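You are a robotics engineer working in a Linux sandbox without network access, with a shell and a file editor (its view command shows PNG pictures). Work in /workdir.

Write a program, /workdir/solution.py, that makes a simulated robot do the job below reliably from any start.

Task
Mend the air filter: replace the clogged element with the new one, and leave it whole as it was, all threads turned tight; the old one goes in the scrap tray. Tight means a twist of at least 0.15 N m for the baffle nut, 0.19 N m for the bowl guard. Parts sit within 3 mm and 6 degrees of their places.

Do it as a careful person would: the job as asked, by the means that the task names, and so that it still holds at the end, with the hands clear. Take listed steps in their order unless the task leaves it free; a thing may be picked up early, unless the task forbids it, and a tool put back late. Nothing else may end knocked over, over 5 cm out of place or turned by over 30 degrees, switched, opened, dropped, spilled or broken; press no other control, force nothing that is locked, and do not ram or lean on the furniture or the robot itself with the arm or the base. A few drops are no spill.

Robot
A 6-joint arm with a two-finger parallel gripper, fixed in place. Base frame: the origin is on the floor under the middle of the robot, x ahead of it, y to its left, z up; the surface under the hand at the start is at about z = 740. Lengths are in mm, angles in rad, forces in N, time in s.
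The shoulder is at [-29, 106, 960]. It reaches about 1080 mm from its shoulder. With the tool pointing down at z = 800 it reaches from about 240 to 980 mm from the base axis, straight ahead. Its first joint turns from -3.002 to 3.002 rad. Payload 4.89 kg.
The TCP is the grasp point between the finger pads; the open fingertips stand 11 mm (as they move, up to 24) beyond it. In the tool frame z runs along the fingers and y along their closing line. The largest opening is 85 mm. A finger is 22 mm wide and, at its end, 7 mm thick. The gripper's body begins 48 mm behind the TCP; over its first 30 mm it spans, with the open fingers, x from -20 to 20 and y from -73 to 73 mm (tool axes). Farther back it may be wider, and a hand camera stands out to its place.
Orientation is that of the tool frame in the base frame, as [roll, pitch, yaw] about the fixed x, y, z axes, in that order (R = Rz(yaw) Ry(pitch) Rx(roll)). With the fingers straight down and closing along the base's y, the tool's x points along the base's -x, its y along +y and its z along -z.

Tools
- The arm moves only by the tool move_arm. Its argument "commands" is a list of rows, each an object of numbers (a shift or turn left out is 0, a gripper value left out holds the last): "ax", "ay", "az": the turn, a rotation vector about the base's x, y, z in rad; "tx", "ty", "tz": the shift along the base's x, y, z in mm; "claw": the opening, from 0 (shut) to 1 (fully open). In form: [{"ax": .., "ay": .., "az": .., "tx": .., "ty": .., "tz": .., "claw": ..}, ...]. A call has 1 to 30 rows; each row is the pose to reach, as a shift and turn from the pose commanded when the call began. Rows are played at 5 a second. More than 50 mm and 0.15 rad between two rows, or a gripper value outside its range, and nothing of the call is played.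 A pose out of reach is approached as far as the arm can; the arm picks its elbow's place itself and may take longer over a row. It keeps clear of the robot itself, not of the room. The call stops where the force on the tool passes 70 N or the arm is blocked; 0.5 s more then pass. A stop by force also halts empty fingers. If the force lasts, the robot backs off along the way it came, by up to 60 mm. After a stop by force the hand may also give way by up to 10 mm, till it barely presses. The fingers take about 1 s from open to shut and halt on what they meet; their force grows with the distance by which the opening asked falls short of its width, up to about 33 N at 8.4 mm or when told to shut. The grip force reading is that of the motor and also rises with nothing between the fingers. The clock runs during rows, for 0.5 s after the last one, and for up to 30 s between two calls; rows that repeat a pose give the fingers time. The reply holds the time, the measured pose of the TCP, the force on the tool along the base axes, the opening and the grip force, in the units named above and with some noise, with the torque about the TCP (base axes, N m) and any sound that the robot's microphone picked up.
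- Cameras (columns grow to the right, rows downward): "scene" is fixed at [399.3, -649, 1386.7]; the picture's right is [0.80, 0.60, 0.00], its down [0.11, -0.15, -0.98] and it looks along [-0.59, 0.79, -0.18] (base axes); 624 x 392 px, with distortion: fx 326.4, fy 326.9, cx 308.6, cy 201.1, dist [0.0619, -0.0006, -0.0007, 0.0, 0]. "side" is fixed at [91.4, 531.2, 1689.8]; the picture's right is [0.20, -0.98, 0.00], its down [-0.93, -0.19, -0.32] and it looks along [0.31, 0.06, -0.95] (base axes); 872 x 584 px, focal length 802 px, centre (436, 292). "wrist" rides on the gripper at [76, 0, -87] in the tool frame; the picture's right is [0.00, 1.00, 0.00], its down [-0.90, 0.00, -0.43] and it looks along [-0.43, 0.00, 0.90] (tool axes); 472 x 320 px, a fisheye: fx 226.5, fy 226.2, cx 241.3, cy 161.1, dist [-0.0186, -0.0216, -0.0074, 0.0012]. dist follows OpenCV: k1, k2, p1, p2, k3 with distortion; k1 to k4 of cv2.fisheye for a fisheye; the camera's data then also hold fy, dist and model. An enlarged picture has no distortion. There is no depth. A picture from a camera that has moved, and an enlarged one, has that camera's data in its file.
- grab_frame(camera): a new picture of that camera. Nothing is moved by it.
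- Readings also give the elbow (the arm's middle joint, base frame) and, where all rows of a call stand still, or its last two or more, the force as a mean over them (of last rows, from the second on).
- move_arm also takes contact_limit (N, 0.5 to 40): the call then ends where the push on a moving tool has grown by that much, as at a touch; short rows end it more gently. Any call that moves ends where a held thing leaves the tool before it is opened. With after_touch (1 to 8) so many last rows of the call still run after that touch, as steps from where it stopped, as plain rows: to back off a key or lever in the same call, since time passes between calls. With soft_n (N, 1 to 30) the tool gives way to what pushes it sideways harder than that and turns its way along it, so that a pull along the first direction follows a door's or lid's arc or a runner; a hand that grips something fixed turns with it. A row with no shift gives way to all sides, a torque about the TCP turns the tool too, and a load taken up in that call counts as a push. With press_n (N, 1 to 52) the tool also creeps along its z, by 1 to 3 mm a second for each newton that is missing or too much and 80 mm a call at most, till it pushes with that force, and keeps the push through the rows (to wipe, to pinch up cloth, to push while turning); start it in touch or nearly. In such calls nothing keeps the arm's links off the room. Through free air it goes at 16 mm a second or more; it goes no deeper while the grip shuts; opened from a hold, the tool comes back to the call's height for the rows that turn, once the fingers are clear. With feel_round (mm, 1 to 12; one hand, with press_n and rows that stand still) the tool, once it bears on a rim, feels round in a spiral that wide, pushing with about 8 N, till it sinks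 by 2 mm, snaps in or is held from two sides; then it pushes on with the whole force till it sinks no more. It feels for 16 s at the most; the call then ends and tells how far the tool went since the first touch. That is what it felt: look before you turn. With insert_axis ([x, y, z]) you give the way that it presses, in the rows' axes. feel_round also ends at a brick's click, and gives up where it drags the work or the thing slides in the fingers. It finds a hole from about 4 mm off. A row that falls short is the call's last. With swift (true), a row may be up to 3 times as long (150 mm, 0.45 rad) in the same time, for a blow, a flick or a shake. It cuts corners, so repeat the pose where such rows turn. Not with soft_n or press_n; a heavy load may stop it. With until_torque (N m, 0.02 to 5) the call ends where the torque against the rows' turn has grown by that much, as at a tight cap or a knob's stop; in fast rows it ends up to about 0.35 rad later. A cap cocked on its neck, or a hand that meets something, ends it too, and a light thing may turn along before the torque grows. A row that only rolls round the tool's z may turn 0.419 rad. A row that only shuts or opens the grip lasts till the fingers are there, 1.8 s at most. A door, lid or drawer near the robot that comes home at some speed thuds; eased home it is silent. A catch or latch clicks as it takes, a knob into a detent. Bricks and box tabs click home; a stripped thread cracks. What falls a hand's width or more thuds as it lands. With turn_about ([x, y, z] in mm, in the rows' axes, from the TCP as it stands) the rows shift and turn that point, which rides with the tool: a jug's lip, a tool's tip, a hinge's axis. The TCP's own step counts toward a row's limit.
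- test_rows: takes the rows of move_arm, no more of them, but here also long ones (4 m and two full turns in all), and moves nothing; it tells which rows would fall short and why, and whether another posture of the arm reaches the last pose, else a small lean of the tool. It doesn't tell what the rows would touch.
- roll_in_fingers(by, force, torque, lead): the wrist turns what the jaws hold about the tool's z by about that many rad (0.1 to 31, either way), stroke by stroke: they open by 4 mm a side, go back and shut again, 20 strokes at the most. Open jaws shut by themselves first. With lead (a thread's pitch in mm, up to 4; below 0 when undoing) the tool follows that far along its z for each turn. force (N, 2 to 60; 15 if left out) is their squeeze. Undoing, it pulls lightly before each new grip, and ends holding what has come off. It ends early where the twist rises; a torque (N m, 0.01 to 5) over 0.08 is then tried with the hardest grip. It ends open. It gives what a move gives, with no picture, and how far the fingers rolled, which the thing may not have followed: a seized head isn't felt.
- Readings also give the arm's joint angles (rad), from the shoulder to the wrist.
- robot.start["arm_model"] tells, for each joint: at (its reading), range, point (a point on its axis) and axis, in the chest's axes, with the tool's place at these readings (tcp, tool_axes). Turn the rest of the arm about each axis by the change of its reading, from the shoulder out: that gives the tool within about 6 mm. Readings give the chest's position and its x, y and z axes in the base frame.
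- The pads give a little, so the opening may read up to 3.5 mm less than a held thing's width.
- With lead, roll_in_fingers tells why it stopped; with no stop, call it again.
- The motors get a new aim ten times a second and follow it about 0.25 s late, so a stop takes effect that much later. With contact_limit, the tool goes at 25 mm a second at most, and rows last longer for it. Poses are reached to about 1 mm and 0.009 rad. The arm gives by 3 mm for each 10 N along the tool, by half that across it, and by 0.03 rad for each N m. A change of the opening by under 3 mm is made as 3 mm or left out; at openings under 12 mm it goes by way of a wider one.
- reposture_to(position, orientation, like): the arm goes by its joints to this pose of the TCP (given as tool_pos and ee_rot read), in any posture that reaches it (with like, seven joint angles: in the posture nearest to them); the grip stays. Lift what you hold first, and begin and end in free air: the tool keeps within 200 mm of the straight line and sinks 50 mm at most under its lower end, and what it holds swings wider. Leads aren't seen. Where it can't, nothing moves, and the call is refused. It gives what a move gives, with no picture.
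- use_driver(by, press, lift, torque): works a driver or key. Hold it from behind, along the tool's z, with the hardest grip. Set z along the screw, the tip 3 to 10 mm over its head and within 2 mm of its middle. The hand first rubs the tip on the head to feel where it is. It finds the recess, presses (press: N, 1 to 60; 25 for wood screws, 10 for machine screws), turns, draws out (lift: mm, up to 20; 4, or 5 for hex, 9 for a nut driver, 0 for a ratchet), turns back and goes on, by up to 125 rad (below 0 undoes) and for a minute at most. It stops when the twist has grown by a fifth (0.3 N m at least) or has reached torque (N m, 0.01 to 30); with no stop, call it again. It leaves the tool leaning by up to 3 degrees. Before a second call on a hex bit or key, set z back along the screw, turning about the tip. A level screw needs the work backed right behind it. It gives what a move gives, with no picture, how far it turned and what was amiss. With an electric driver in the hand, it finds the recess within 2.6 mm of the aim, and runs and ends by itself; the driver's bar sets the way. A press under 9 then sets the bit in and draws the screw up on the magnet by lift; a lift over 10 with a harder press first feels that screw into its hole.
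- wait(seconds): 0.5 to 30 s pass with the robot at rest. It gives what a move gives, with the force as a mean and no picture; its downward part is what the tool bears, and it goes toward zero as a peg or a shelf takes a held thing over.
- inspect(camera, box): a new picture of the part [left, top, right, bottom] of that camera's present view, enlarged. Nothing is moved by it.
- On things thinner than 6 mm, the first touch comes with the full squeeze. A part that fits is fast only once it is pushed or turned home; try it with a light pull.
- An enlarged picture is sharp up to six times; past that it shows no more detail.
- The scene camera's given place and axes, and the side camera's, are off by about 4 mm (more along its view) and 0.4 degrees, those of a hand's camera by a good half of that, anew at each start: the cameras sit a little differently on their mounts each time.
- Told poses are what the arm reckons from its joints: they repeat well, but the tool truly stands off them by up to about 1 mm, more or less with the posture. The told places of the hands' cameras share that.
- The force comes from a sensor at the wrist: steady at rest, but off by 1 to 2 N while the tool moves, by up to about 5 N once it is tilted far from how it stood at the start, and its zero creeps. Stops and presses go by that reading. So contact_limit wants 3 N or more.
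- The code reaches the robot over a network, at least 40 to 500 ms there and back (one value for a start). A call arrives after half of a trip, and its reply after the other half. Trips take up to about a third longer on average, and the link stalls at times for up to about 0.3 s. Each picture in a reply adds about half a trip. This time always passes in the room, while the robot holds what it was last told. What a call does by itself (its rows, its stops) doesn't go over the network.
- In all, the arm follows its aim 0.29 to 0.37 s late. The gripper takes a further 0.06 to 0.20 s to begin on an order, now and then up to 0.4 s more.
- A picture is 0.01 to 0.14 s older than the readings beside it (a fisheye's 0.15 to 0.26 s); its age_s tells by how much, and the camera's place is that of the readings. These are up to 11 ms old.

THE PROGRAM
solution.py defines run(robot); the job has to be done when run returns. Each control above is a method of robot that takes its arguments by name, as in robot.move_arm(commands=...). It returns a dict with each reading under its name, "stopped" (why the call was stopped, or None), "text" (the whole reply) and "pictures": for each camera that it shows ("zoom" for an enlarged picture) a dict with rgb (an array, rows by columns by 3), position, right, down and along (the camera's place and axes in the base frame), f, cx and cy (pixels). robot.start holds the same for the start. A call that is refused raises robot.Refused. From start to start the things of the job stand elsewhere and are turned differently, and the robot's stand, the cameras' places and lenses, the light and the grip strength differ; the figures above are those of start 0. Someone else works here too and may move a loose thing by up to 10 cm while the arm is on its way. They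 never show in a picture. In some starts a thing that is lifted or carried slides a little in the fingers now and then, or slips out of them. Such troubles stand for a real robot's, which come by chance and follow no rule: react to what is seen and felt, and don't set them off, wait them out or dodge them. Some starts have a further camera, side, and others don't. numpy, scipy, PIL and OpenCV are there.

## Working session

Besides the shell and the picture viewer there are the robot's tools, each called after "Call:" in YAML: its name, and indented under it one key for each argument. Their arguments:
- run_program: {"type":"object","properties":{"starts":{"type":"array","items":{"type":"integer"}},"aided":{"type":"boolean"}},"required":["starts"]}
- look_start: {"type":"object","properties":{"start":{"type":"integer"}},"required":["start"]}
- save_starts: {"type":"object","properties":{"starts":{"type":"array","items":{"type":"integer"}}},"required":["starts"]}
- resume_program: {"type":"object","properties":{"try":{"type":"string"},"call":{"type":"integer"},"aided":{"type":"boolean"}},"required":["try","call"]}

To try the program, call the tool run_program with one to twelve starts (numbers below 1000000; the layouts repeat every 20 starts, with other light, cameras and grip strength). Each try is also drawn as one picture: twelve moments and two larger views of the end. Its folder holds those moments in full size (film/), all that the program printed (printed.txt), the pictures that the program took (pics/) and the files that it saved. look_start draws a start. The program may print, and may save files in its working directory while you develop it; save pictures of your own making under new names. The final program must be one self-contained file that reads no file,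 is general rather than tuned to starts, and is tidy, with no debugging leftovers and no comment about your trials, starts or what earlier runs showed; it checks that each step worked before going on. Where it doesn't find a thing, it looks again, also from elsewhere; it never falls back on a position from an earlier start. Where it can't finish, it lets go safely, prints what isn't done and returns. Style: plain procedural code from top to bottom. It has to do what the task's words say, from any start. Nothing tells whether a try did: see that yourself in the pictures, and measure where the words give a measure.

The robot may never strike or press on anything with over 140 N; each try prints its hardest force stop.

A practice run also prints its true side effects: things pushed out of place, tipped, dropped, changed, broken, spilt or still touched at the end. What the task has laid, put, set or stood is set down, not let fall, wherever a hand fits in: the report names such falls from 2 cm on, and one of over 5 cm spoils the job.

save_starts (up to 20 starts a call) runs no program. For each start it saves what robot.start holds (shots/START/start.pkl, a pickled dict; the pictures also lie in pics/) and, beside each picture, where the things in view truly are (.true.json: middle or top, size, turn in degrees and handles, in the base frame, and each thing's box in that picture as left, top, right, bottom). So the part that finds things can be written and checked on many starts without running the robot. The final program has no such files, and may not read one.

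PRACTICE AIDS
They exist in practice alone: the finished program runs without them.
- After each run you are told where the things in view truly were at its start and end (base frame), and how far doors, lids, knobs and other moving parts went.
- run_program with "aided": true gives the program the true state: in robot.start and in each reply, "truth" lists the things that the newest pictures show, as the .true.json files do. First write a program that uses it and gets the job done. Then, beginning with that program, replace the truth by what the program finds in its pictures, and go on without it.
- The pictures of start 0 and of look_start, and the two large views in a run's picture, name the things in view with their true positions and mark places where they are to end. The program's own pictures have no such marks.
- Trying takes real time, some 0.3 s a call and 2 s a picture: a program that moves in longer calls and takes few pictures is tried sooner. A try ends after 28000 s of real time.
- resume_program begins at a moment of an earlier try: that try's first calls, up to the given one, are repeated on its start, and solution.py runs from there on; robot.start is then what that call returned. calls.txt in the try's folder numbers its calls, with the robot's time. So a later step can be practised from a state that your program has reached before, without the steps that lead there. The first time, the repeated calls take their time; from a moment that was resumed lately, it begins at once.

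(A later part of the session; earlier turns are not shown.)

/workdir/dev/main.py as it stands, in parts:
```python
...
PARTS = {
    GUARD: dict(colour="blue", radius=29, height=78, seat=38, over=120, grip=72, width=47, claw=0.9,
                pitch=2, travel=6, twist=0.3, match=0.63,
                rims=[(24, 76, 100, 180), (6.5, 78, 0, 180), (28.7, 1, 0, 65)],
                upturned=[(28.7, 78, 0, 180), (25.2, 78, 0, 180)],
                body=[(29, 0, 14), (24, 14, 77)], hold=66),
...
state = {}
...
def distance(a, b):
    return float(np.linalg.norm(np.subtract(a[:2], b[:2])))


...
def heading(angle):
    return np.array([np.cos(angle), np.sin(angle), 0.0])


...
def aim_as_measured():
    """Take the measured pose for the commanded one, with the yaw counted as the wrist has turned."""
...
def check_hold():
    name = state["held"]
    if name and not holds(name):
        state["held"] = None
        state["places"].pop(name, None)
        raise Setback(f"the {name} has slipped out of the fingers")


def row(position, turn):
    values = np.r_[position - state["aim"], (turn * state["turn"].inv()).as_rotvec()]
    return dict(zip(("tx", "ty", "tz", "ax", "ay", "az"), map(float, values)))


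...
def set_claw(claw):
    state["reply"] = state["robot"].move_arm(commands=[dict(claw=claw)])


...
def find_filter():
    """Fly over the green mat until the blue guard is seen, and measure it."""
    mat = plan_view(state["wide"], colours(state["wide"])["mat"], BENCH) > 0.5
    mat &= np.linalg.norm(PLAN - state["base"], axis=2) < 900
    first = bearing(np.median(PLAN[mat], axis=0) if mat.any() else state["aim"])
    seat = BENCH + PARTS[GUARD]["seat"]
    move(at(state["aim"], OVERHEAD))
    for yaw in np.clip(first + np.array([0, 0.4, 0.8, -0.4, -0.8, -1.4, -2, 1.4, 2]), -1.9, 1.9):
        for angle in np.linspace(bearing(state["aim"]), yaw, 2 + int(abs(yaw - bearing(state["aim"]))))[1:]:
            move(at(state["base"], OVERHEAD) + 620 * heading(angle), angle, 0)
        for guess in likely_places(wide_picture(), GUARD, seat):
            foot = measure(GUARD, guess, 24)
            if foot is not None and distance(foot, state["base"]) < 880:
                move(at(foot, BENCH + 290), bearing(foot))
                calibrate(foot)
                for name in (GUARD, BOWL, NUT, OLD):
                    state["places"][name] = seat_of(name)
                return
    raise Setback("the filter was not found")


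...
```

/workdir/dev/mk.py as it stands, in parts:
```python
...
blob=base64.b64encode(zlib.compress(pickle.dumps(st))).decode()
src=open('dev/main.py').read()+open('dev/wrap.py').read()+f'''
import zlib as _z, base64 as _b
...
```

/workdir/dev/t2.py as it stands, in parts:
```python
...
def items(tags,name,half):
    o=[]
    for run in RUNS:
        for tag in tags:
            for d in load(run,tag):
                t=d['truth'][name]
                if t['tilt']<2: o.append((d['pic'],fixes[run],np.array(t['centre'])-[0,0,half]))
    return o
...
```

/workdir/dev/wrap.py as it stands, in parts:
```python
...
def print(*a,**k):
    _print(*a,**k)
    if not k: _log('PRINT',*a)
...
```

Call:
run_program:
  starts: [135,136,137,138,139,141,143,148,140,149,151,153]
  aided: true

```text
start 135: the program ran to its end; ended at 935 s after 197 calls; force stops 0; side effects: none; picture: runs/022_start135/film.png
truly, at the start (base frame, mm): swirl ring middle [580.0, -557.0, 788.0], turned -180.0 degrees; new element middle [719.0, -538.0, 757.0], turned -174.0 degrees; filter bowl middle [580.0, -557.0, 822.0], turned 180.0 degrees; bowl guard middle [580.0, -557.0, 817.0], turned 180.0 degrees; clogged element middle [580.0, -557.0, 809.0], turned -180.0 degrees; filter scrap top [419.0, -457.0, 744.0], turned -168.0 degrees; scrap tray middle [419.0, -457.0, 755.0], turned -168.0 degrees
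truly, at the end (base frame, mm): swirl ring middle [580.0, -557.0, 788.0], turned -180.0 degrees; new element middle [579.0, -557.0, 809.0], turned 178.0 degrees; filter bowl middle [580.0, -557.0, 822.0], turned 180.0 degrees; baffle nut middle [580.0, -557.0, 834.0], turned 131.0 degrees; bowl guard middle [580.0, -557.0, 817.0], turned -176.0 degrees; clogged element middle [418.0, -457.0, 761.0], turned 175.0 degrees; filter scrap top [419.0, -457.0, 744.0], turned -168.0 degrees; scrap tray middle [419.0, -457.0, 755.0], turned -168.0 degrees; air filter leaflet middle [568.0, -832.0, 873.0], turned -169.0 degrees; solenoid coil middle [863.0, -577.0, 754.0], turned -180.0 degrees; solenoid coil middle [863.0, -652.0, 754.0], turned -180.0 degrees; solenoid coil middle [953.0, -692.0, 754.0], turned -180.0 degrees
The filter is mended.

start 136: the program ran to its end; ended at 897 s after 184 calls; force stops 0; side effects: none; picture: runs/022_start136/film.png
truly, at the start (base frame, mm): swirl ring middle [357.0, 580.0, 788.0], turned -90.0 degrees; new element middle [198.0, 635.0, 757.0], turned -155.0 degrees; filter bowl middle [357.0, 580.0, 822.0], turned -90.0 degrees; bowl guard middle [357.0, 580.0, 817.0], turned -90.0 degrees; clogged element middle [357.0, 580.0, 809.0], turned -90.0 degrees; filter scrap top [363.0, 395.0, 744.0], turned -94.0 degrees
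truly, at the end (base frame, mm): swirl ring middle [357.0, 580.0, 788.0], turned -90.0 degrees; new element middle [357.0, 581.0, 809.0], turned -171.0 degrees; filter bowl middle [357.0, 581.0, 822.0], turned -90.0 degrees; baffle nut middle [357.0, 580.0, 834.0], turned -109.0 degrees; bowl guard middle [357.0, 580.0, 817.0], turned -84.0 degrees; clogged element middle [363.0, 395.0, 761.0], turned -105.0 degrees; filter scrap top [363.0, 395.0, 744.0], turned -94.0 degrees; scrap tray middle [363.0, 395.0, 755.0], turned -94.0 degrees; air filter leaflet middle [653.0, 553.0, 873.0], turned -87.0 degrees; solenoid coil middle [377.0, 863.0, 754.0], turned -90.0 degrees; solenoid coil middle [452.0, 863.0, 754.0], turned -90.0 degrees; solenoid coil middle [492.0, 953.0, 754.0], turned -90.0 degrees
The filter is mended.

start 137: the program ran to its end; ended at 885 s after 203 calls; force stops 0; side effects: none; picture: runs/022_start137/film.png
truly, at the start (base frame, mm): swirl ring middle [407.0, 730.0, 788.0], turned -90.0 degrees; new element middle [383.0, 896.0, 757.0], turned -153.0 degrees; filter bowl middle [407.0, 730.0, 822.0], turned -90.0 degrees; bowl guard middle [407.0, 730.0, 817.0], turned -90.0 degrees; clogged element middle [407.0, 730.0, 809.0], turned -90.0 degrees; filter scrap top [292.0, 652.0, 744.0], turned -100.0 degrees; scrap tray middle [292.0, 652.0, 755.0], turned -100.0 degrees
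truly, at the end (base frame, mm): swirl ring middle [406.0, 730.0, 788.0], turned -91.0 degrees; new element middle [407.0, 730.0, 809.0], turned -159.0 degrees; filter bowl middle [406.0, 731.0, 822.0], turned -88.0 degrees; baffle nut middle [407.0, 730.0, 834.0], turned -108.0 degrees; bowl guard middle [407.0, 730.0, 817.0], turned -85.0 degrees; clogged element middle [291.0, 651.0, 761.0], turned -87.0 degrees; filter scrap top [292.0, 652.0, 744.0], turned -100.0 degrees; scrap tray middle [292.0, 652.0, 755.0], turned -100.0 degrees; air filter leaflet middle [620.0, 763.0, 873.0], turned -94.0 degrees; solenoid coil middle [427.0, 1013.0, 754.0], turned -90.0 degrees; solenoid coil middle [502.0, 1013.0, 754.0], turned -90.0 degrees; solenoid coil middle [542.0, 1103.0, 754.0], turned -90.0 degrees
The filter is mended.

start 138: the program ran to its end; ended at 875 s after 183 calls; force stops 0; side effects: none; picture: runs/022_start138/film.png
truly, at the start (base frame, mm): new element middle [215.0, 796.0, 757.0], turned -164.0 degrees; filter bowl middle [357.0, 780.0, 822.0], turned -90.0 degrees; bowl guard middle [357.0, 780.0, 817.0], turned -90.0 degrees; filter scrap top [361.0, 616.0, 744.0], turned -90.0 degrees
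truly, at the end (base frame, mm): swirl ring middle [357.0, 780.0, 788.0], turned -90.0 degrees; new element middle [357.0, 780.0, 809.0], turned -174.0 degrees; filter bowl middle [357.0, 780.0, 822.0], turned -90.0 degrees; baffle nut middle [357.0, 780.0, 834.0], turned -103.0 degrees; bowl guard middle [357.0, 780.0, 817.0], turned -88.0 degrees; clogged element middle [361.0, 615.0, 761.0], turned -95.0 degrees; filter scrap top [361.0, 616.0, 744.0], turned -90.0 degrees; scrap tray middle [361.0, 616.0, 755.0], turned -90.0 degrees; air filter leaflet middle [653.0, 768.0, 873.0], turned -100.0 degrees; solenoid coil middle [377.0, 1063.0, 754.0], turned -90.0 degrees; solenoid coil middle [452.0, 1063.0, 754.0], turned -90.0 degrees; solenoid coil middle [492.0, 1153.0, 754.0], turned -90.0 degrees
The filter is mended.

start 139: the program ran to its end; ended at 887 s after 195 calls; force stops 0; side effects: none; picture: runs/022_start139/film.png
truly, at the start (base frame, mm): new element middle [366.0, 602.0, 757.0], turned 56.0 degrees; filter bowl middle [357.0, 730.0, 822.0], turned -90.0 degrees; bowl guard middle [357.0, 730.0, 817.0], turned -90.0 degrees; clogged element middle [357.0, 730.0, 809.0], turned -90.0 degrees; filter scrap top [234.0, 616.0, 744.0], turned -96.0 degrees; scrap tray middle [234.0, 616.0, 755.0], turned -96.0 degrees
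truly, at the end (base frame, mm): swirl ring middle [357.0, 730.0, 788.0], turned -90.0 degrees; new element middle [357.0, 730.0, 809.0], turned 91.0 degrees; filter bowl middle [358.0, 730.0, 822.0], turned -90.0 degrees; baffle nut middle [357.0, 730.0, 834.0], turned -107.0 degrees; bowl guard middle [357.0, 730.0, 817.0], turned -84.0 degrees; clogged element middle [234.0, 616.0, 761.0], turned -84.0 degrees; filter scrap top [234.0, 616.0, 744.0], turned -96.0 degrees; scrap tray middle [234.0, 616.0, 755.0], turned -96.0 degrees; air filter leaflet middle [631.0, 768.0, 873.0], turned -75.0 degrees; solenoid coil middle [377.0, 1013.0, 754.0], turned -90.0 degrees; solenoid coil middle [452.0, 1013.0, 754.0], turned -90.0 degrees; solenoid coil middle [492.0, 1103.0, 754.0], turned -90.0 degrees
The filter is mended.

start 141: the program ran to its end; ended at 947 s after 182 calls; force stops 0; side effects: none; picture: runs/022_start141/film.png
truly, at the start (base frame, mm): swirl ring middle [357.0, 730.0, 788.0], turned -90.0 degrees; new element middle [428.0, 658.0, 757.0], turned -64.0 degrees; filter bowl middle [357.0, 730.0, 822.0], turned -90.0 degrees; bowl guard middle [357.0, 730.0, 817.0], turned -90.0 degrees; clogged element middle [357.0, 730.0, 809.0], turned -90.0 degrees; filter scrap top [284.0, 591.0, 744.0], turned -115.0 degrees; blue cloth middle [483.0, 159.0, 762.0], its own corners [[404.0, 218.0, 756.0], [462.0, 155.0, 741.0], [422.0, 100.0, 760.0], [570.0, 223.0, 741.0]], 26% lying open; sealant stick middle [455.0, -55.0, 774.0], turned -82.0 degrees; oil bottle middle [530.0, -90.0, 787.0], turned -82.0 degrees; seal jar middle [375.0, -90.0, 768.0], turned -82.0 degrees
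truly, at the end (base frame, mm): swirl ring middle [357.0, 730.0, 788.0], turned -90.0 degrees; new element middle [357.0, 731.0, 809.0], turned -14.0 degrees; filter bowl middle [357.0, 730.0, 822.0], turned -90.0 degrees; baffle nut middle [357.0, 730.0, 834.0], turned -106.0 degrees; bowl guard middle [357.0, 730.0, 817.0], turned -73.0 degrees; clogged element middle [285.0, 591.0, 761.0], turned -88.0 degrees; filter scrap top [284.0, 591.0, 744.0], turned -115.0 degrees; scrap tray middle [284.0, 591.0, 755.0], turned -115.0 degrees; air filter leaflet middle [617.0, 742.0, 873.0], turned -105.0 degrees; solenoid coil middle [377.0, 1013.0, 754.0], turned -90.0 degrees; solenoid coil middle [452.0, 1013.0, 754.0], turned -90.0 degrees; solenoid coil middle [492.0, 1103.0, 754.0], turned -90.0 degrees
The filter is mended.

start 143: the program ran to its end; ended at 869 s after 186 calls; force stops 0; side effects: none; picture: runs/022_start143/film.png
truly, at the start (base frame, mm): new element middle [781.0, -400.0, 757.0], turned -106.0 degrees; filter bowl middle [630.0, -407.0, 822.0], turned -180.0 degrees; bowl guard middle [630.0, -407.0, 817.0], turned 180.0 degrees; clogged element middle [630.0, -407.0, 809.0], turned -180.0 degrees; filter scrap top [459.0, -414.0, 744.0], turned 162.0 degrees; blue cloth middle [59.0, -533.0, 762.0], its own corners [[118.0, -454.0, 756.0], [55.0, -512.0, 741.0], [0.0, -472.0, 760.0], [123.0, -620.0, 741.0]], 26% lying open; scrap tray middle [459.0, -414.0, 755.0], turned 162.0 degrees
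truly, at the end (base frame, mm): swirl ring middle [630.0, -407.0, 788.0], turned 180.0 degrees; new element middle [630.0, -407.0, 809.0], turned -112.0 degrees; filter bowl middle [630.0, -406.0, 822.0], turned 180.0 degrees; baffle nut middle [630.0, -407.0, 834.0], turned 150.0 degrees; bowl guard middle [630.0, -407.0, 817.0], turned -175.0 degrees; clogged element middle [458.0, -414.0, 761.0], turned 169.0 degrees; filter scrap top [459.0, -414.0, 744.0], turned 162.0 degrees; scrap tray middle [459.0, -414.0, 755.0], turned 162.0 degrees; air filter leaflet middle [640.0, -673.0, 873.0], turned -174.0 degrees; solenoid coil middle [913.0, -427.0, 754.0], turned -180.0 degrees; solenoid coil middle [913.0, -502.0, 754.0], turned -180.0 degrees; solenoid coil middle [1003.0, -542.0, 754.0], turned -180.0 degrees
The filter is mended.

start 148: the program ran to its end; ended at 930 s after 206 calls; force stops 0; side effects: none; picture: runs/022_start148/film.png
truly, at the start (base frame, mm): swirl ring middle [407.0, 730.0, 788.0], turned -90.0 degrees; new element middle [462.0, 840.0, 757.0], turned 110.0 degrees; filter bowl middle [407.0, 730.0, 822.0], turned -90.0 degrees; bowl guard middle [407.0, 730.0, 817.0], turned -90.0 degrees; clogged element middle [407.0, 730.0, 809.0], turned -90.0 degrees; filter scrap top [345.0, 594.0, 744.0], turned -79.0 degrees; scrap tray middle [345.0, 594.0, 755.0], turned -79.0 degrees
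truly, at the end (base frame, mm): swirl ring middle [407.0, 730.0, 788.0], turned -91.0 degrees; new element middle [407.0, 730.0, 809.0], turned 137.0 degrees; filter bowl middle [407.0, 731.0, 822.0], turned -90.0 degrees; baffle nut middle [407.0, 730.0, 834.0], turned -108.0 degrees; bowl guard middle [407.0, 730.0, 817.0], turned -90.0 degrees; clogged element middle [345.0, 593.0, 761.0], turned -93.0 degrees; filter scrap top [345.0, 594.0, 744.0], turned -79.0 degrees; scrap tray middle [345.0, 594.0, 755.0], turned -79.0 degrees; air filter leaflet middle [656.0, 725.0, 873.0], turned -81.0 degrees; solenoid coil middle [427.0, 1013.0, 754.0], turned -90.0 degrees; solenoid coil middle [502.0, 1013.0, 754.0], turned -90.0 degrees; solenoid coil middle [542.0, 1103.0, 754.0], turned -90.0 degrees
The filter is mended.

start 140: the program ran to its end; ended at 862 s after 184 calls; force stops 0; side effects: none; picture: runs/022_start140/film.png
truly, at the start (base frame, mm): swirl ring middle [357.0, 680.0, 788.0], turned -90.0 degrees; new element middle [506.0, 685.0, 757.0], turned 58.0 degrees; filter bowl middle [357.0, 680.0, 822.0], turned -90.0 degrees; bowl guard middle [357.0, 680.0, 817.0], turned -90.0 degrees; clogged element middle [357.0, 680.0, 809.0], turned -90.0 degrees; filter scrap top [370.0, 546.0, 744.0], turned -105.0 degrees; scrap tray middle [370.0, 546.0, 755.0], turned -105.0 degrees
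truly, at the end (base frame, mm): swirl ring middle [357.0, 680.0, 788.0], turned -90.0 degrees; new element middle [356.0, 680.0, 809.0], turned 83.0 degrees; filter bowl middle [357.0, 681.0, 822.0], turned -88.0 degrees; baffle nut middle [357.0, 680.0, 834.0], turned -107.0 degrees; bowl guard middle [357.0, 680.0, 817.0], turned -72.0 degrees; clogged element middle [371.0, 547.0, 761.0], turned -96.0 degrees; filter scrap top [370.0, 546.0, 744.0], turned -105.0 degrees; scrap tray middle [370.0, 546.0, 755.0], turned -105.0 degrees; air filter leaflet middle [652.0, 685.0, 873.0], turned -86.0 degrees; solenoid coil middle [377.0, 963.0, 754.0], turned -90.0 degrees; solenoid coil middle [452.0, 963.0, 754.0], turned -90.0 degrees; solenoid coil middle [492.0, 1053.0, 754.0], turned -90.0 degrees
The filter is mended.

start 149: the program ran to its end; ended at 922 s after 184 calls; force stops 0; side effects: none; picture: runs/022_start149/film.png
truly, at the start (base frame, mm): new element middle [433.0, 730.0, 757.0], turned 110.0 degrees; filter bowl middle [357.0, 780.0, 822.0], turned -90.0 degrees; bowl guard middle [357.0, 780.0, 817.0], turned -90.0 degrees; clogged element middle [357.0, 780.0, 809.0], turned -90.0 degrees; filter scrap top [385.0, 603.0, 744.0], turned -87.0 degrees; scrap tray middle [385.0, 603.0, 755.0], turned -87.0 degrees; blue cloth middle [483.0, 209.0, 762.0], its own corners [[404.0, 268.0, 756.0], [462.0, 205.0, 741.0], [422.0, 150.0, 760.0], [570.0, 273.0, 741.0]], 26% lying open
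truly, at the end (base frame, mm): swirl ring middle [357.0, 780.0, 788.0], turned -90.0 degrees; new element middle [357.0, 781.0, 809.0], turned 159.0 degrees; filter bowl middle [356.0, 780.0, 822.0], turned -89.0 degrees; baffle nut middle [357.0, 780.0, 834.0], turned -103.0 degrees; bowl guard middle [357.0, 780.0, 817.0], turned -88.0 degrees; clogged element middle [385.0, 603.0, 761.0], turned -96.0 degrees; filter scrap top [385.0, 603.0, 744.0], turned -87.0 degrees; scrap tray middle [385.0, 603.0, 755.0], turned -87.0 degrees; air filter leaflet middle [631.0, 774.0, 873.0], turned -86.0 degrees; solenoid coil middle [377.0, 1063.0, 754.0], turned -90.0 degrees; solenoid coil middle [452.0, 1063.0, 754.0], turned -90.0 degrees; solenoid coil middle [492.0, 1153.0, 754.0], turned -90.0 degrees
The filter is mended.

start 151: the program ran to its end; ended at 945 s after 193 calls; force stops 0; side effects: none; picture: runs/022_start151/film.png
truly, at the start (base frame, mm): new element middle [466.0, 561.0, 757.0], turned -158.0 degrees; filter bowl middle [357.0, 630.0, 822.0], turned -90.0 degrees; bowl guard middle [357.0, 630.0, 817.0], turned -90.0 degrees; filter scrap top [333.0, 461.0, 744.0], turned -93.0 degrees; scrap tray middle [333.0, 461.0, 755.0], turned -93.0 degrees
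truly, at the end (base frame, mm): swirl ring middle [357.0, 630.0, 788.0], turned -90.0 degrees; new element middle [357.0, 630.0, 809.0], turned -147.0 degrees; filter bowl middle [357.0, 630.0, 822.0], turned -91.0 degrees; baffle nut middle [357.0, 630.0, 834.0], turned -107.0 degrees; bowl guard middle [357.0, 630.0, 817.0], turned -71.0 degrees; clogged element middle [335.0, 460.0, 761.0], turned -96.0 degrees; filter scrap top [333.0, 461.0, 744.0], turned -93.0 degrees; scrap tray middle [333.0, 461.0, 755.0], turned -93.0 degrees; air filter leaflet middle [640.0, 661.0, 873.0], turned -95.0 degrees; solenoid coil middle [377.0, 913.0, 754.0], turned -90.0 degrees; solenoid coil middle [452.0, 913.0, 754.0], turned -90.0 degrees; solenoid coil middle [492.0, 1003.0, 754.0], turned -90.0 degrees
The filter is mended.

start 153: the program ran to its end; ended at 898 s after 182 calls; force stops 0; side effects: none; picture: runs/022_start153/film.png
truly, at the start (base frame, mm): swirl ring middle [357.0, 680.0, 788.0], turned -90.0 degrees; new element middle [225.0, 788.0, 757.0], turned -85.0 degrees; filter bowl middle [357.0, 680.0, 822.0], turned -90.0 degrees; bowl guard middle [357.0, 680.0, 817.0], turned -90.0 degrees; clogged element middle [357.0, 680.0, 809.0], turned -90.0 degrees; filter scrap top [310.0, 543.0, 744.0], turned -90.0 degrees; scrap tray middle [310.0, 543.0, 755.0], turned -90.0 degrees
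truly, at the end (base frame, mm): swirl ring middle [357.0, 680.0, 788.0], turned -90.0 degrees; new element middle [357.0, 680.0, 809.0], turned -93.0 degrees; filter bowl middle [357.0, 681.0, 822.0], turned -89.0 degrees; baffle nut middle [357.0, 680.0, 834.0], turned -108.0 degrees; bowl guard middle [357.0, 680.0, 817.0], turned -73.0 degrees; clogged element middle [308.0, 543.0, 761.0], turned -92.0 degrees; filter scrap top [310.0, 543.0, 744.0], turned -90.0 degrees; scrap tray middle [310.0, 543.0, 755.0], turned -90.0 degrees; air filter leaflet middle [576.0, 712.0, 873.0], turned -90.0 degrees; solenoid coil middle [377.0, 963.0, 754.0], turned -90.0 degrees; solenoid coil middle [452.0, 963.0, 754.0], turned -90.0 degrees; solenoid coil middle [492.0, 1053.0, 754.0], turned -90.0 degrees
The filter is mended.
```

```bash
cd /workdir; cat dev/stats.py; python3 dev/stats.py 'runs/022*'; grep -E "TRUTH|PRINT|FALLEN| NO |heard" runs/022_*/log.txt | grep -v "is mended" | cut -c1-230 | head -100
```

```text
import sys,re,glob,numpy as np,collections
T=collections.defaultdict(list);F=collections.defaultdict(list)
for pat in sys.argv[1:]:
  for f in sorted(glob.glob(pat+'/log.txt')):
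    for l in open(f):
        m=re.search(r'SEE(\d+) (\S+) (.+?) (OK|NO) \[.*?\] d \[.*?\] m \[(.*?)\] err \[(.*?)\]',l)
        if not m: continue
        mm=np.array(m[5].split(),float); e=np.array(m[6].split(),float); w=m[2].split('<'); w=w[1] if w[0]=='measure' else w[0]
        (T if np.linalg.norm(e[:2])<5 and abs(e[2])<8 else F)[(m[3],w)].append((mm.mean(),mm.min(),f.split('/')[1]+'/'+m[1],m[4],e))
for k,v in sorted(T.items()):
    a=min(v,key=lambda x:x[0]); b=min(v,key=lambda x:x[1]); E=np.array([x[4] for x in v])
    print('T %-16s %-18s n=%3d mean>=%.2f %s min>=%.2f %s NO=%d'%(*k,len(v),a[0],a[2],b[1],b[2],sum(x[3]=='NO' for x in v)),'dz %.1f..%.1f'%(E[:,2].min(),E[:,2].max()))
for k,v in sorted(F.items()):
    a=max(v,key=lambda x:x[0]); b=max(v,key=lambda x:x[1])
    print('F %-16s %-18s n=%3d mean<=%.2f %s min<=%.2f %s OK=%d'%(*k,len(v),a[0],a[2],b[1],b[2],sum(x[3]=='OK' for x in v)))
T baffle nut       lower_onto_filter  n= 12 mean>=0.70 022_start143/036 min>=0.54 022_start143/036 NO=0 dz -1.7..-0.2
T baffle nut       on_filter          n= 24 mean>=0.79 022_start143/020 min>=0.75 022_start135/038 NO=0 dz -0.7..1.1
T baffle nut       pick_up            n= 25 mean>=0.84 022_start135/036 min>=0.79 022_start135/036 NO=0 dz 0.0..0.0
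T baffle nut       spot_part          n=  1 mean>=0.88 022_start135/034 min>=0.85 022_start135/034 NO=0 dz 0.0..0.0
T baffle nut       take_off           n= 12 mean>=0.84 022_start149/021 min>=0.82 022_start149/021 NO=0 dz 0.0..0.0
T bowl guard       calibrate          n= 53 mean>=0.76 022_start151/004 min>=0.71 022_start151/004 NO=0 dz -3.0..6.3
T bowl guard       find_filter        n= 12 mean>=0.63 022_start138/002 min>=0.46 022_start138/002 NO=0 dz 0.0..0.0
T bowl guard       lower_onto_filter  n= 12 mean>=0.73 022_start136/043 min>=0.69 022_start140/043 NO=0 dz -1.1..0.0
T bowl guard       on_filter          n= 24 mean>=0.78 022_start136/014 min>=0.75 022_start136/014 NO=0 dz -0.6..0.8
T bowl guard       pick_up            n= 24 mean>=0.74 022_start151/044 min>=0.71 022_start140/042 NO=0 dz 0.0..0.0
T bowl guard       spot_part          n=  1 mean>=0.79 022_start148/045 min>=0.75 022_start148/045 NO=0 dz 0.0..0.0
T bowl guard       take_off           n= 12 mean>=0.74 022_start151/015 min>=0.71 022_start140/015 NO=0 dz 0.0..0.0
T clogged element  on_filter          n= 12 mean>=0.72 022_start136/022 min>=0.58 022_start136/022 NO=0 dz -0.3..0.7
T filter bowl      lower_onto_filter  n= 12 mean>=0.62 022_start135/042 min>=0.49 022_start135/042 NO=0 dz -0.8..1.6
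T filter bowl      on_filter          n= 24 mean>=0.65 022_start137/044 min>=0.58 022_start137/017 NO=0 dz -1.6..1.1
T filter bowl      pick_up            n= 24 mean>=0.67 022_start139/041 min>=0.56 022_start139/040 NO=0 dz 0.0..0.0
T filter bowl      spot_part          n=  3 mean>=0.63 022_start151/038 min>=0.58 022_start151/038 NO=0 dz 0.0..0.0
T filter bowl      take_off           n= 12 mean>=0.68 022_start139/018 min>=0.58 022_start149/018 NO=0 dz 0.0..0.0
T new element      lower_onto_filter  n= 12 mean>=0.68 022_start139/032 min>=0.47 022_start148/030 NO=0 dz -0.4..0.7
T new element      on_filter          n= 12 mean>=0.77 022_start135/029 min>=0.60 022_start148/031 NO=0 dz 0.0..1.3
T new element      pick_up            n= 29 mean>=0.76 022_start148/027 min>=0.71 022_start151/027 NO=0 dz 0.0..0.0
T new element      spot_part          n= 13 mean>=0.83 022_start153/009 min>=0.79 022_start153/009 NO=0 dz 0.0..0.0
F baffle nut       pick_up            n=  1 mean<=0.13 022_start135/032 min<=0.09 022_start135/032 OK=0
F bowl guard       calibrate          n=  7 mean<=0.81 022_start139/003 min<=0.78 022_start139/007 OK=7
F bowl guard       pick_up            n=  1 mean<=0.12 022_start148/043 min<=0.05 022_start148/043 OK=0
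F filter bowl      pick_up            n=  1 mean<=0.11 022_start151/036 min<=0.05 022_start151/036 OK=0
F new element      pick_up            n=  1 mean<=0.08 022_start139/027 min<=0.06 022_start139/027 OK=0
F new element      spot_part          n=  6 mean<=0.38 022_start137/028 min<=0.29 022_start137/028 OK=0
runs/022_start135/log.txt: 132.4      TRUTH moved bowl guard [580.0, -557.0, 821.0] tilt 0
runs/022_start135/log.txt: 183.2      TRUTH moved bowl guard [580.0, -557.0, 828.0] tilt 1
runs/022_start135/log.txt: 457.5      TRUTH moved baffle nut [580.0, -557.0, 845.0] tilt 1
runs/022_start135/log.txt: 558.9      TRUTH moved baffle nut [669.0, -535.0, 748.0] tilt 0
runs/022_start135/log.txt: 561.7    SEE032 measure<pick_up<fetch baffle nut NO [ 675.4 -466.5  740. ] d [5.8 3.  0. ] m [0.09 0.13 0.17] err [ 6.4 68.5  0. ]
runs/022_start135/log.txt: 903.1      TRUTH moved bowl guard [580.0, -557.0, 817.0] tilt 0
runs/022_start136/log.txt: 129.3      TRUTH moved bowl guard [357.0, 580.0, 821.0] tilt 0
runs/022_start136/log.txt: 180.3      TRUTH moved bowl guard [357.0, 580.0, 828.0] tilt 1
runs/022_start136/log.txt: 460.4      TRUTH moved baffle nut [357.0, 580.0, 845.0] tilt 1
runs/022_start136/log.txt: 866.5      TRUTH moved bowl guard [357.0, 580.0, 817.0] tilt 0
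runs/022_start137/log.txt: 124.8      TRUTH moved bowl guard [407.0, 730.0, 821.0] tilt 0
runs/022_start137/log.txt: 175.3      TRUTH moved bowl guard [407.0, 730.0, 829.0] tilt 2
runs/022_start137/log.txt: 440.9      TRUTH moved baffle nut [407.0, 730.0, 845.0] tilt 1
runs/022_start137/log.txt: 491.5    SEE026 measure<spot_part<look_round new element NO [386.9 755.5 740. ] d [ 2.9 -0.5  0. ] m [0.39 0.16 0.09] err [   3.9 -140.5    0. ]
runs/022_start137/log.txt: 491.5    SEE027 measure<spot_part<look_round new element NO [296.9 793.8 740. ] d [-6.1 13.8  0. ] m [0.19 0.42 0.47] err [ -86.1 -102.2    0. ]
runs/022_start137/log.txt: 491.5    SEE028 measure<spot_part<look_round new element NO [392.1 690.6 740. ] d [8.1 6.6 0. ] m [0.37 0.29 0.49] err [   9.1 -205.4    0. ]
runs/022_start137/log.txt: 856.0      TRUTH moved bowl guard [407.0, 730.0, 817.0] tilt 0
runs/022_start138/log.txt: 129.8      TRUTH moved bowl guard [357.0, 780.0, 821.0] tilt 0
runs/022_start138/log.txt: 179.4      TRUTH moved bowl guard [357.0, 780.0, 829.0] tilt 0
runs/022_start138/log.txt: 444.2      TRUTH moved baffle nut [357.0, 780.0, 845.0] tilt 2
runs/022_start138/log.txt: 844.2      TRUTH moved bowl guard [357.0, 780.0, 817.0] tilt 0
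runs/022_start139/log.txt: 127.9      TRUTH moved bowl guard [357.0, 730.0, 821.0] tilt 0
runs/022_start139/log.txt: 178.0      TRUTH moved bowl guard [357.0, 730.0, 829.0] tilt 1
runs/022_start139/log.txt: 441.7      TRUTH moved baffle nut [357.0, 730.0, 846.0] tilt 1
runs/022_start139/log.txt: 503.6      TRUTH moved new element [320.0, 514.0, 757.0] tilt 0
runs/022_start139/log.txt: 506.4    SEE027 measure<pick_up<fetch new element NO [371.1 594.7 740. ] d [ 5.2 -6.4  0. ] m [0.08 0.06 0.1 ] err [51.1 80.7  0. ]
runs/022_start139/log.txt: 857.1      TRUTH moved bowl guard [357.0, 730.0, 817.0] tilt 0
runs/022_start140/log.txt: 126.1      TRUTH moved bowl guard [357.0, 680.0, 821.0] tilt 0
runs/022_start140/log.txt: 176.2      TRUTH moved bowl guard [357.0, 680.0, 829.0] tilt 1
runs/022_start140/log.txt: 436.4      TRUTH moved baffle nut [357.0, 680.0, 845.0] tilt 1
runs/022_start140/log.txt: 832.0      TRUTH moved bowl guard [357.0, 680.0, 817.0] tilt 0
runs/022_start141/log.txt: 140.4      TRUTH moved bowl guard [357.0, 730.0, 821.0] tilt 0
runs/022_start141/log.txt: 191.7      TRUTH moved bowl guard [357.0, 730.0, 828.0] tilt 1
runs/022_start141/log.txt: 473.0      TRUTH moved baffle nut [357.0, 730.0, 845.0] tilt 2
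runs/022_start141/log.txt: 913.8      TRUTH moved bowl guard [357.0, 730.0, 817.0] tilt 0
runs/022_start143/log.txt: 126.4      TRUTH moved bowl guard [630.0, -407.0, 821.0] tilt 0
runs/022_start143/log.txt: 177.7      TRUTH moved bowl guard [630.0, -407.0, 828.0] tilt 1
runs/022_start143/log.txt: 440.9      TRUTH moved baffle nut [630.0, -407.0, 845.0] tilt 2
runs/022_start143/log.txt: 491.5    SEE026 measure<spot_part<look_round new element NO [ 656.9 -383.8  740. ] d [-0.1  0.2  0. ] m [0.34 0.09 0.09] err [-124.1   16.2    0. ]
runs/022_start143/log.txt: 491.5    SEE027 measure<spot_part<look_round new element NO [ 590.4 -392.3  740. ] d [ 5.4 -8.3  0. ] m [0.36 0.24 0.45] err [-190.6    7.7    0. ]
runs/022_start143/log.txt: 491.5    SEE028 measure<spot_part<look_round new element NO [ 645.9 -532.8  740. ] d [  6.9 -10.8   0. ] m [0.17 0.15 0.47] err [-135.1 -132.8    0. ]
runs/022_start143/log.txt: 839.1      TRUTH moved bowl guard [630.0, -407.0, 817.0] tilt 0
runs/022_start148/log.txt: 129.1      TRUTH moved bowl guard [407.0, 730.0, 821.0] tilt 0
runs/022_start148/log.txt: 181.0      TRUTH moved bowl guard [407.0, 730.0, 829.0] tilt 1
runs/022_start148/log.txt: 463.9      TRUTH moved baffle nut [407.0, 730.0, 845.0] tilt 2
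runs/022_start148/log.txt: 801.5      TRUTH moved bowl guard [289.0, 806.0, 779.0] tilt 0
runs/022_start148/log.txt: 801.5    SEE043 measure<pick_up<fetch bowl guard NO [301.  737.3 740. ] d [-5.   5.3  0. ] m [0.12 0.19 0.05] err [ 12.  -68.7   0. ]
runs/022_start148/log.txt: 899.7      TRUTH moved bowl guard [407.0, 730.0, 817.0] tilt 0
runs/022_start149/log.txt: 135.7      TRUTH moved bowl guard [357.0, 780.0, 821.0] tilt 0
runs/022_start149/log.txt: 187.2      TRUTH moved bowl guard [357.0, 780.0, 828.0] tilt 1
runs/022_start149/log.txt: 461.1      TRUTH moved baffle nut [357.0, 780.0, 845.0] tilt 1
runs/022_start149/log.txt: 890.6      TRUTH moved bowl guard [357.0, 780.0, 817.0] tilt 0
runs/022_start151/log.txt: 138.4      TRUTH moved bowl guard [357.0, 630.0, 821.0] tilt 0
runs/022_start151/log.txt: 188.7      TRUTH moved bowl guard [357.0, 630.0, 829.0] tilt 2
runs/022_start151/log.txt: 466.5      TRUTH moved baffle nut [357.0, 630.0, 845.0] tilt 1
runs/022_start151/log.txt: 769.0      TRUTH moved filter bowl [477.0, 724.0, 778.0] tilt 0
runs/022_start151/log.txt: 769.0    SEE036 measure<pick_up<fetch filter bowl NO [453.3 653.4 740. ] d [-8.7  8.4  0. ] m [0.14 0.13 0.05] err [-23.7 -70.6   0. ]
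runs/022_start151/log.txt: 912.8      TRUTH moved bowl guard [357.0, 630.0, 817.0] tilt 0
runs/022_start153/log.txt: 133.4      TRUTH moved bowl guard [357.0, 680.0, 821.0] tilt 0
runs/022_start153/log.txt: 185.1      TRUTH moved bowl guard [357.0, 680.0, 828.0] tilt 1
runs/022_start153/log.txt: 456.2      TRUTH moved baffle nut [357.0, 680.0, 845.0] tilt 2
runs/022_start153/log.txt: 867.3      TRUTH moved bowl guard [357.0, 680.0, 817.0] tilt 0
```

View /workdir/runs/022_start148/film.png

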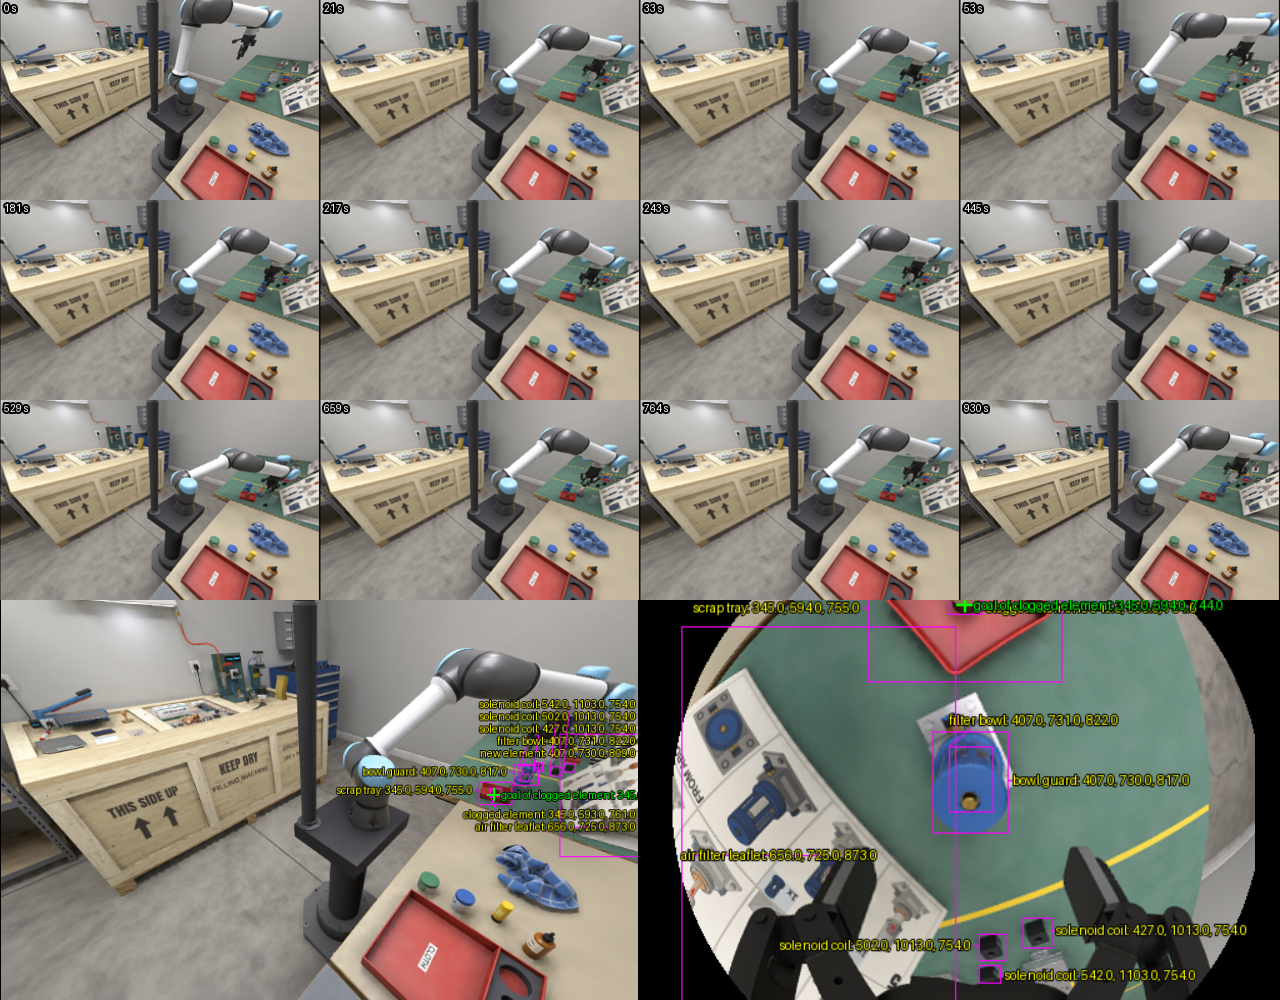

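```bash
cd /workdir; grep -h "find_filter" runs/022_*/log.txt runs/015_*/log.txt | grep "measure<find_filter" | cut -c1-200; cat dev/sheet.py; python3 dev/sheet.py view/m.png 4 380 runs/022_start138/w001.pkl runs/022_start138/s002.pkl runs/022_start135/s042.pkl runs/022_start148/s030.pkl runs/022_start143/s036.pkl runs/022_start137/w025.pkl runs/022_start143/w025.pkl runs/022_start151/s038.pkl
```

```text
   4.6    SEE002 measure<find_filter<run bowl guard OK [ 578.1 -558.7  778. ] d [ 2.1 -0.7  0. ] m [0.74 0.78 0.82] err [-1.9 -1.7  0. ]
   5.5    SEE002 measure<find_filter<run bowl guard OK [358.3 582.5 778. ] d [1.3 0.5 0. ] m [0.75 0.83 0.8 ] err [1.3 2.5 0. ]
   4.8    SEE002 measure<find_filter<run bowl guard OK [402.5 729.4 778. ] d [0.5 3.4 0. ] m [0.74 0.72 0.76] err [-4.5 -0.6  0. ]
   5.3    SEE002 measure<find_filter<run bowl guard OK [358.6 781.9 778. ] d [13.6 13.9  0. ] m [0.46 0.67 0.76] err [1.6 1.9 0. ]
   5.0    SEE002 measure<find_filter<run bowl guard OK [360.7 727.1 778. ] d [0.7 1.1 0. ] m [0.63 0.75 0.7 ] err [ 3.7 -2.9  0. ]
   5.1    SEE002 measure<find_filter<run bowl guard OK [354.4 675.8 778. ] d [0.4 0.8 0. ] m [0.74 0.79 0.83] err [-2.6 -4.2  0. ]
   5.3    SEE002 measure<find_filter<run bowl guard OK [358.6 731.3 778. ] d [-1.4  2.3  0. ] m [0.73 0.75 0.74] err [1.6 1.3 0. ]
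   4.5    SEE002 measure<find_filter<run bowl guard OK [ 629.9 -406.3  778. ] d [ 2.9 -1.3  0. ] m [0.76 0.84 0.84] err [-0.1  0.7  0. ]
   5.3    SEE002 measure<find_filter<run bowl guard OK [407.  734.5 778. ] d [-1.   2.5  0. ] m [0.71 0.68 0.73] err [0.  4.5 0. ]
   5.7    SEE002 measure<find_filter<run bowl guard OK [359.  781.6 778. ] d [-1.   1.6  0. ] m [0.71 0.68 0.73] err [2.  1.6 0. ]
   5.6    SEE002 measure<find_filter<run bowl guard OK [358.  630.5 778. ] d [1.  3.5 0. ] m [0.76 0.8  0.83] err [1.  0.5 0. ]
   5.4    SEE002 measure<find_filter<run bowl guard OK [359.9 679.7 778. ] d [-0.1  1.7  0. ] m [0.74 0.8  0.79] err [ 2.9 -0.3  0. ]
   5.2    SEE002 measure<find_filter<run bowl guard OK [357.1 678.1 778. ] d [0.1 3.1 0. ] m [0.77 0.8  0.83] err [ 0.1 -1.9  0. ]
   6.2    SEE002 measure<find_filter<run bowl guard OK [361.  781.4 778. ] d [1.  4.4 0. ] m [0.77 0.69 0.78] err [4.  1.4 0. ]
   5.7    SEE002 measure<find_filter<run bowl guard OK [401.4 726.1 778. ] d [-0.6  3.1  0. ] m [0.76 0.74 0.83] err [-5.6 -3.9  0. ]
   5.5    SEE002 measure<find_filter<run bowl guard OK [355.8 631.1 778. ] d [1.8 1.1 0. ] m [0.75 0.8  0.82] err [-1.2  1.1  0. ]
   5.5    SEE002 measure<find_filter<run bowl guard OK [356.8 682.1 778. ] d [-0.2  1.1  0. ] m [0.76 0.76 0.84] err [-0.2  2.1  0. ]
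   4.9    SEE002 measure<find_filter<run bowl guard OK [407.5 633.4 778. ] d [-0.5  0.4  0. ] m [0.77 0.8  0.84] err [0.5 3.4 0. ]
   5.5    SEE002 measure<find_filter<run bowl guard OK [356.  781.3 778. ] d [2.  4.3 0. ] m [0.75 0.67 0.81] err [-1.   1.3  0. ]
   5.4    SEE002 measure<find_filter<run bowl guard OK [359.5 628.5 778. ] d [-0.5  1.5  0. ] m [0.81 0.81 0.83] err [ 2.5 -1.5  0. ]
   5.1    SEE002 measure<find_filter<run bowl guard OK [360.6 630.7 778. ] d [0.6 0.7 0. ] m [0.76 0.83 0.8 ] err [3.6 0.7 0. ]
   5.5    SEE002 measure<find_filter<run bowl guard OK [355.7 781.6 778. ] d [-1.3  4.6  0. ] m [0.77 0.74 0.8 ] err [-1.3  1.6  0. ]
   5.5    SEE002 measure<find_filter<run bowl guard OK [358.2 682.1 778. ] d [1.2 1.1 0. ] m [0.75 0.79 0.84] err [1.2 2.1 0. ]
   5.6    SEE002 measure<find_filter<run bowl guard OK [355.8 778.5 778. ] d [1.8 4.5 0. ] m [0.78 0.72 0.82] err [-1.2 -1.5  0. ]
import sys,cv2,numpy as np,pickle,glob,os
out,nc,H=sys.argv[1],int(sys.argv[2]),int(sys.argv[3]); ims=[]
for f in sys.argv[4:]:
    i=pickle.load(open(f,'rb'))['pic']['rgb'][...,::-1]
    s=H/i.shape[0]; i=cv2.resize(i,(int(i.shape[1]*s),H),interpolation=cv2.INTER_AREA if s<1 else cv2.INTER_CUBIC)
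    cv2.putText(i,f.split("start")[-1][:-4],(4,16),0,0.5,(0,255,255),1); ims.append(i)
rows=[np.hstack(ims[k:k+nc]) for k in range(0,len(ims),nc)]
W=max(r.shape[1] for r in rows)
cv2.imwrite(out,np.vstack([np.pad(r,((0,0),(0,W-r.shape[1]),(0,0))) for r in rows]))
```

View /workdir/view/m.png

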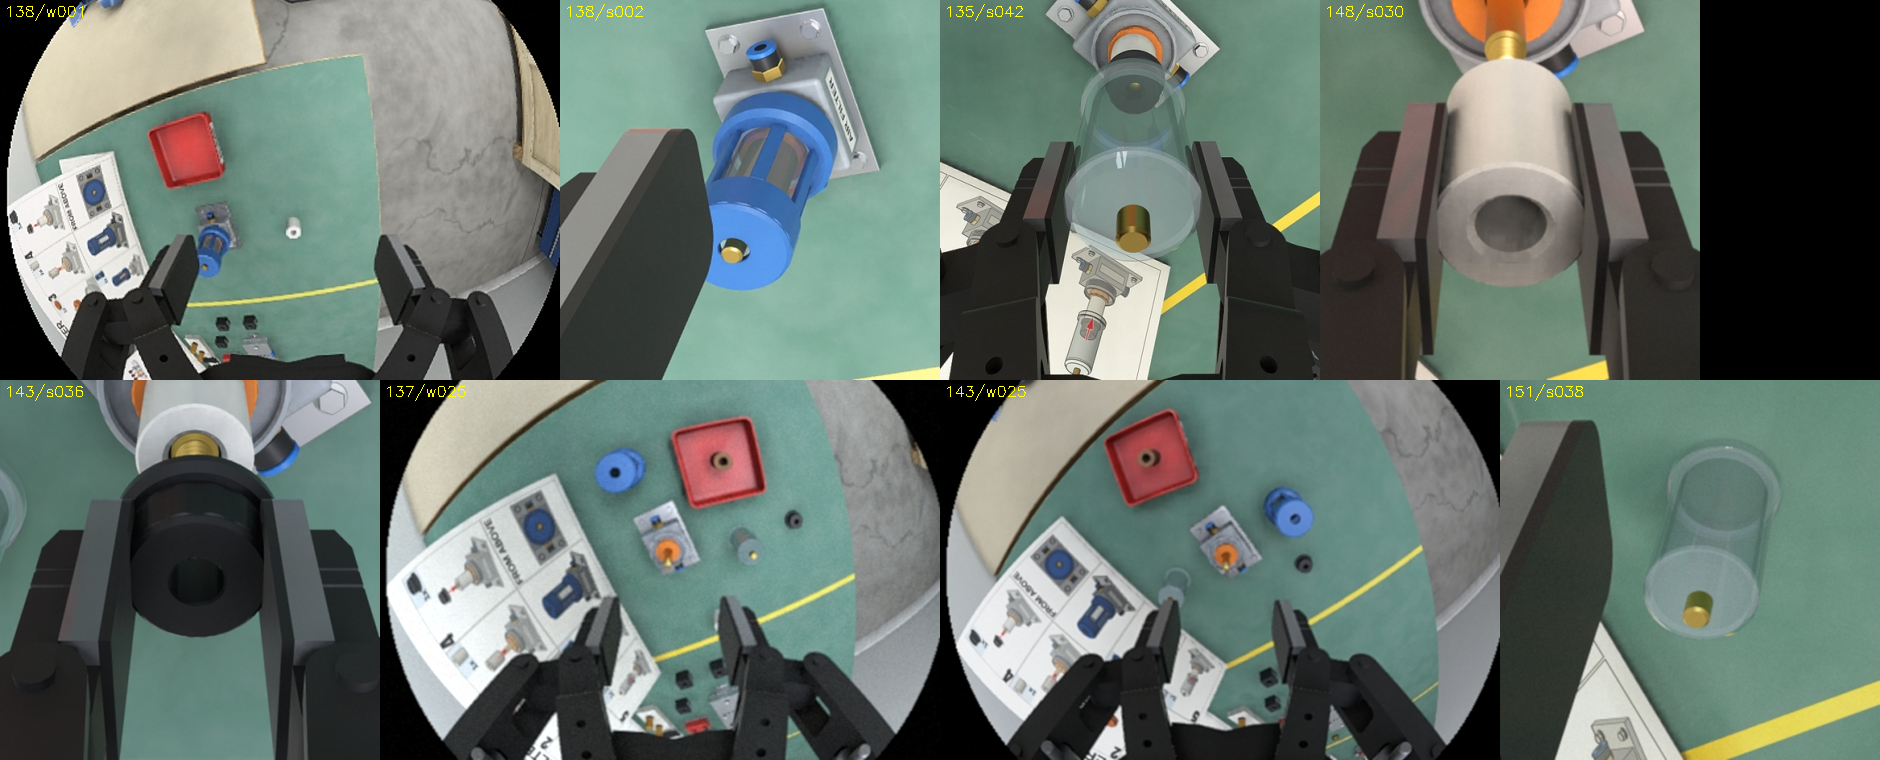

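```bash
cd /workdir; python3 - <<'E'
s=open('dev/main.py').read()
s=s.replace("np.array([0, 0.4, 0.8, -0.4, -0.8, -1.4, -2, 1.4, 2])","np.array([0, 0.25, 0.7, -0.25, -0.7, -1.3, -2, 1.3, 2])")
s=s.replace('OVERHEAD) + 620 * heading(angle)','OVERHEAD) + 680 * heading(angle)')
open('dev/main.py','w').write(s)
E
cat > dev/drop.py <<'E'


# ======== development: let go of one carried part on purpose, to practise the recovery ========
import random as _rnd
_R=_rnd.Random(); _DROP=dict(carry=_R.choice(_CARRIES if '_CARRIES' in globals() else range(8)),frac=_R.random(),n=-1,last=None,done=False)
_move=move
def move(position,yaw=None,lean=None,step=35,**o):
    d=_DROP
    if state['held']!=d['last']:
        d['last']=state['held']
        if state['held']: d['n']+=1
    if state['held'] and not d['done'] and d['n']==d['carry'] and distance(position,state['aim'])>30:
        d['done']=True; f=d['frac']; name=state['held']
        y=state['yaw'] if yaw is None else yaw; l=state['lean'] if lean is None else lean
        _move(state['aim']+f*(position-state['aim']),state['yaw']+f*(y-state['yaw']),state['lean']+f*(l-state['lean']))
        print('DROP',name,'carry',d['carry'],'frac %.2f'%f,'at',state['aim'].round())
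        r=row(state['aim']+(position-state['aim'])*min(1,12/distance(position,state['aim']+1e-3)),state['turn'])
        r2={k:2*v for k,v in r.items()}
        state['reply']=state['robot'].move_arm(commands=[dict(r,claw=PARTS[name]['claw']),r2,r2,r2,r2])
        set_claw(0); aim_as_measured(); check_hold()
    return _move(position,yaw,lean,step,**o)
E
cat dev/main.py dev/wrap.py dev/drop.py > solution.py; python3 -c "import ast;ast.parse(open('solution.py').read())"
```

```text
(no output)
```

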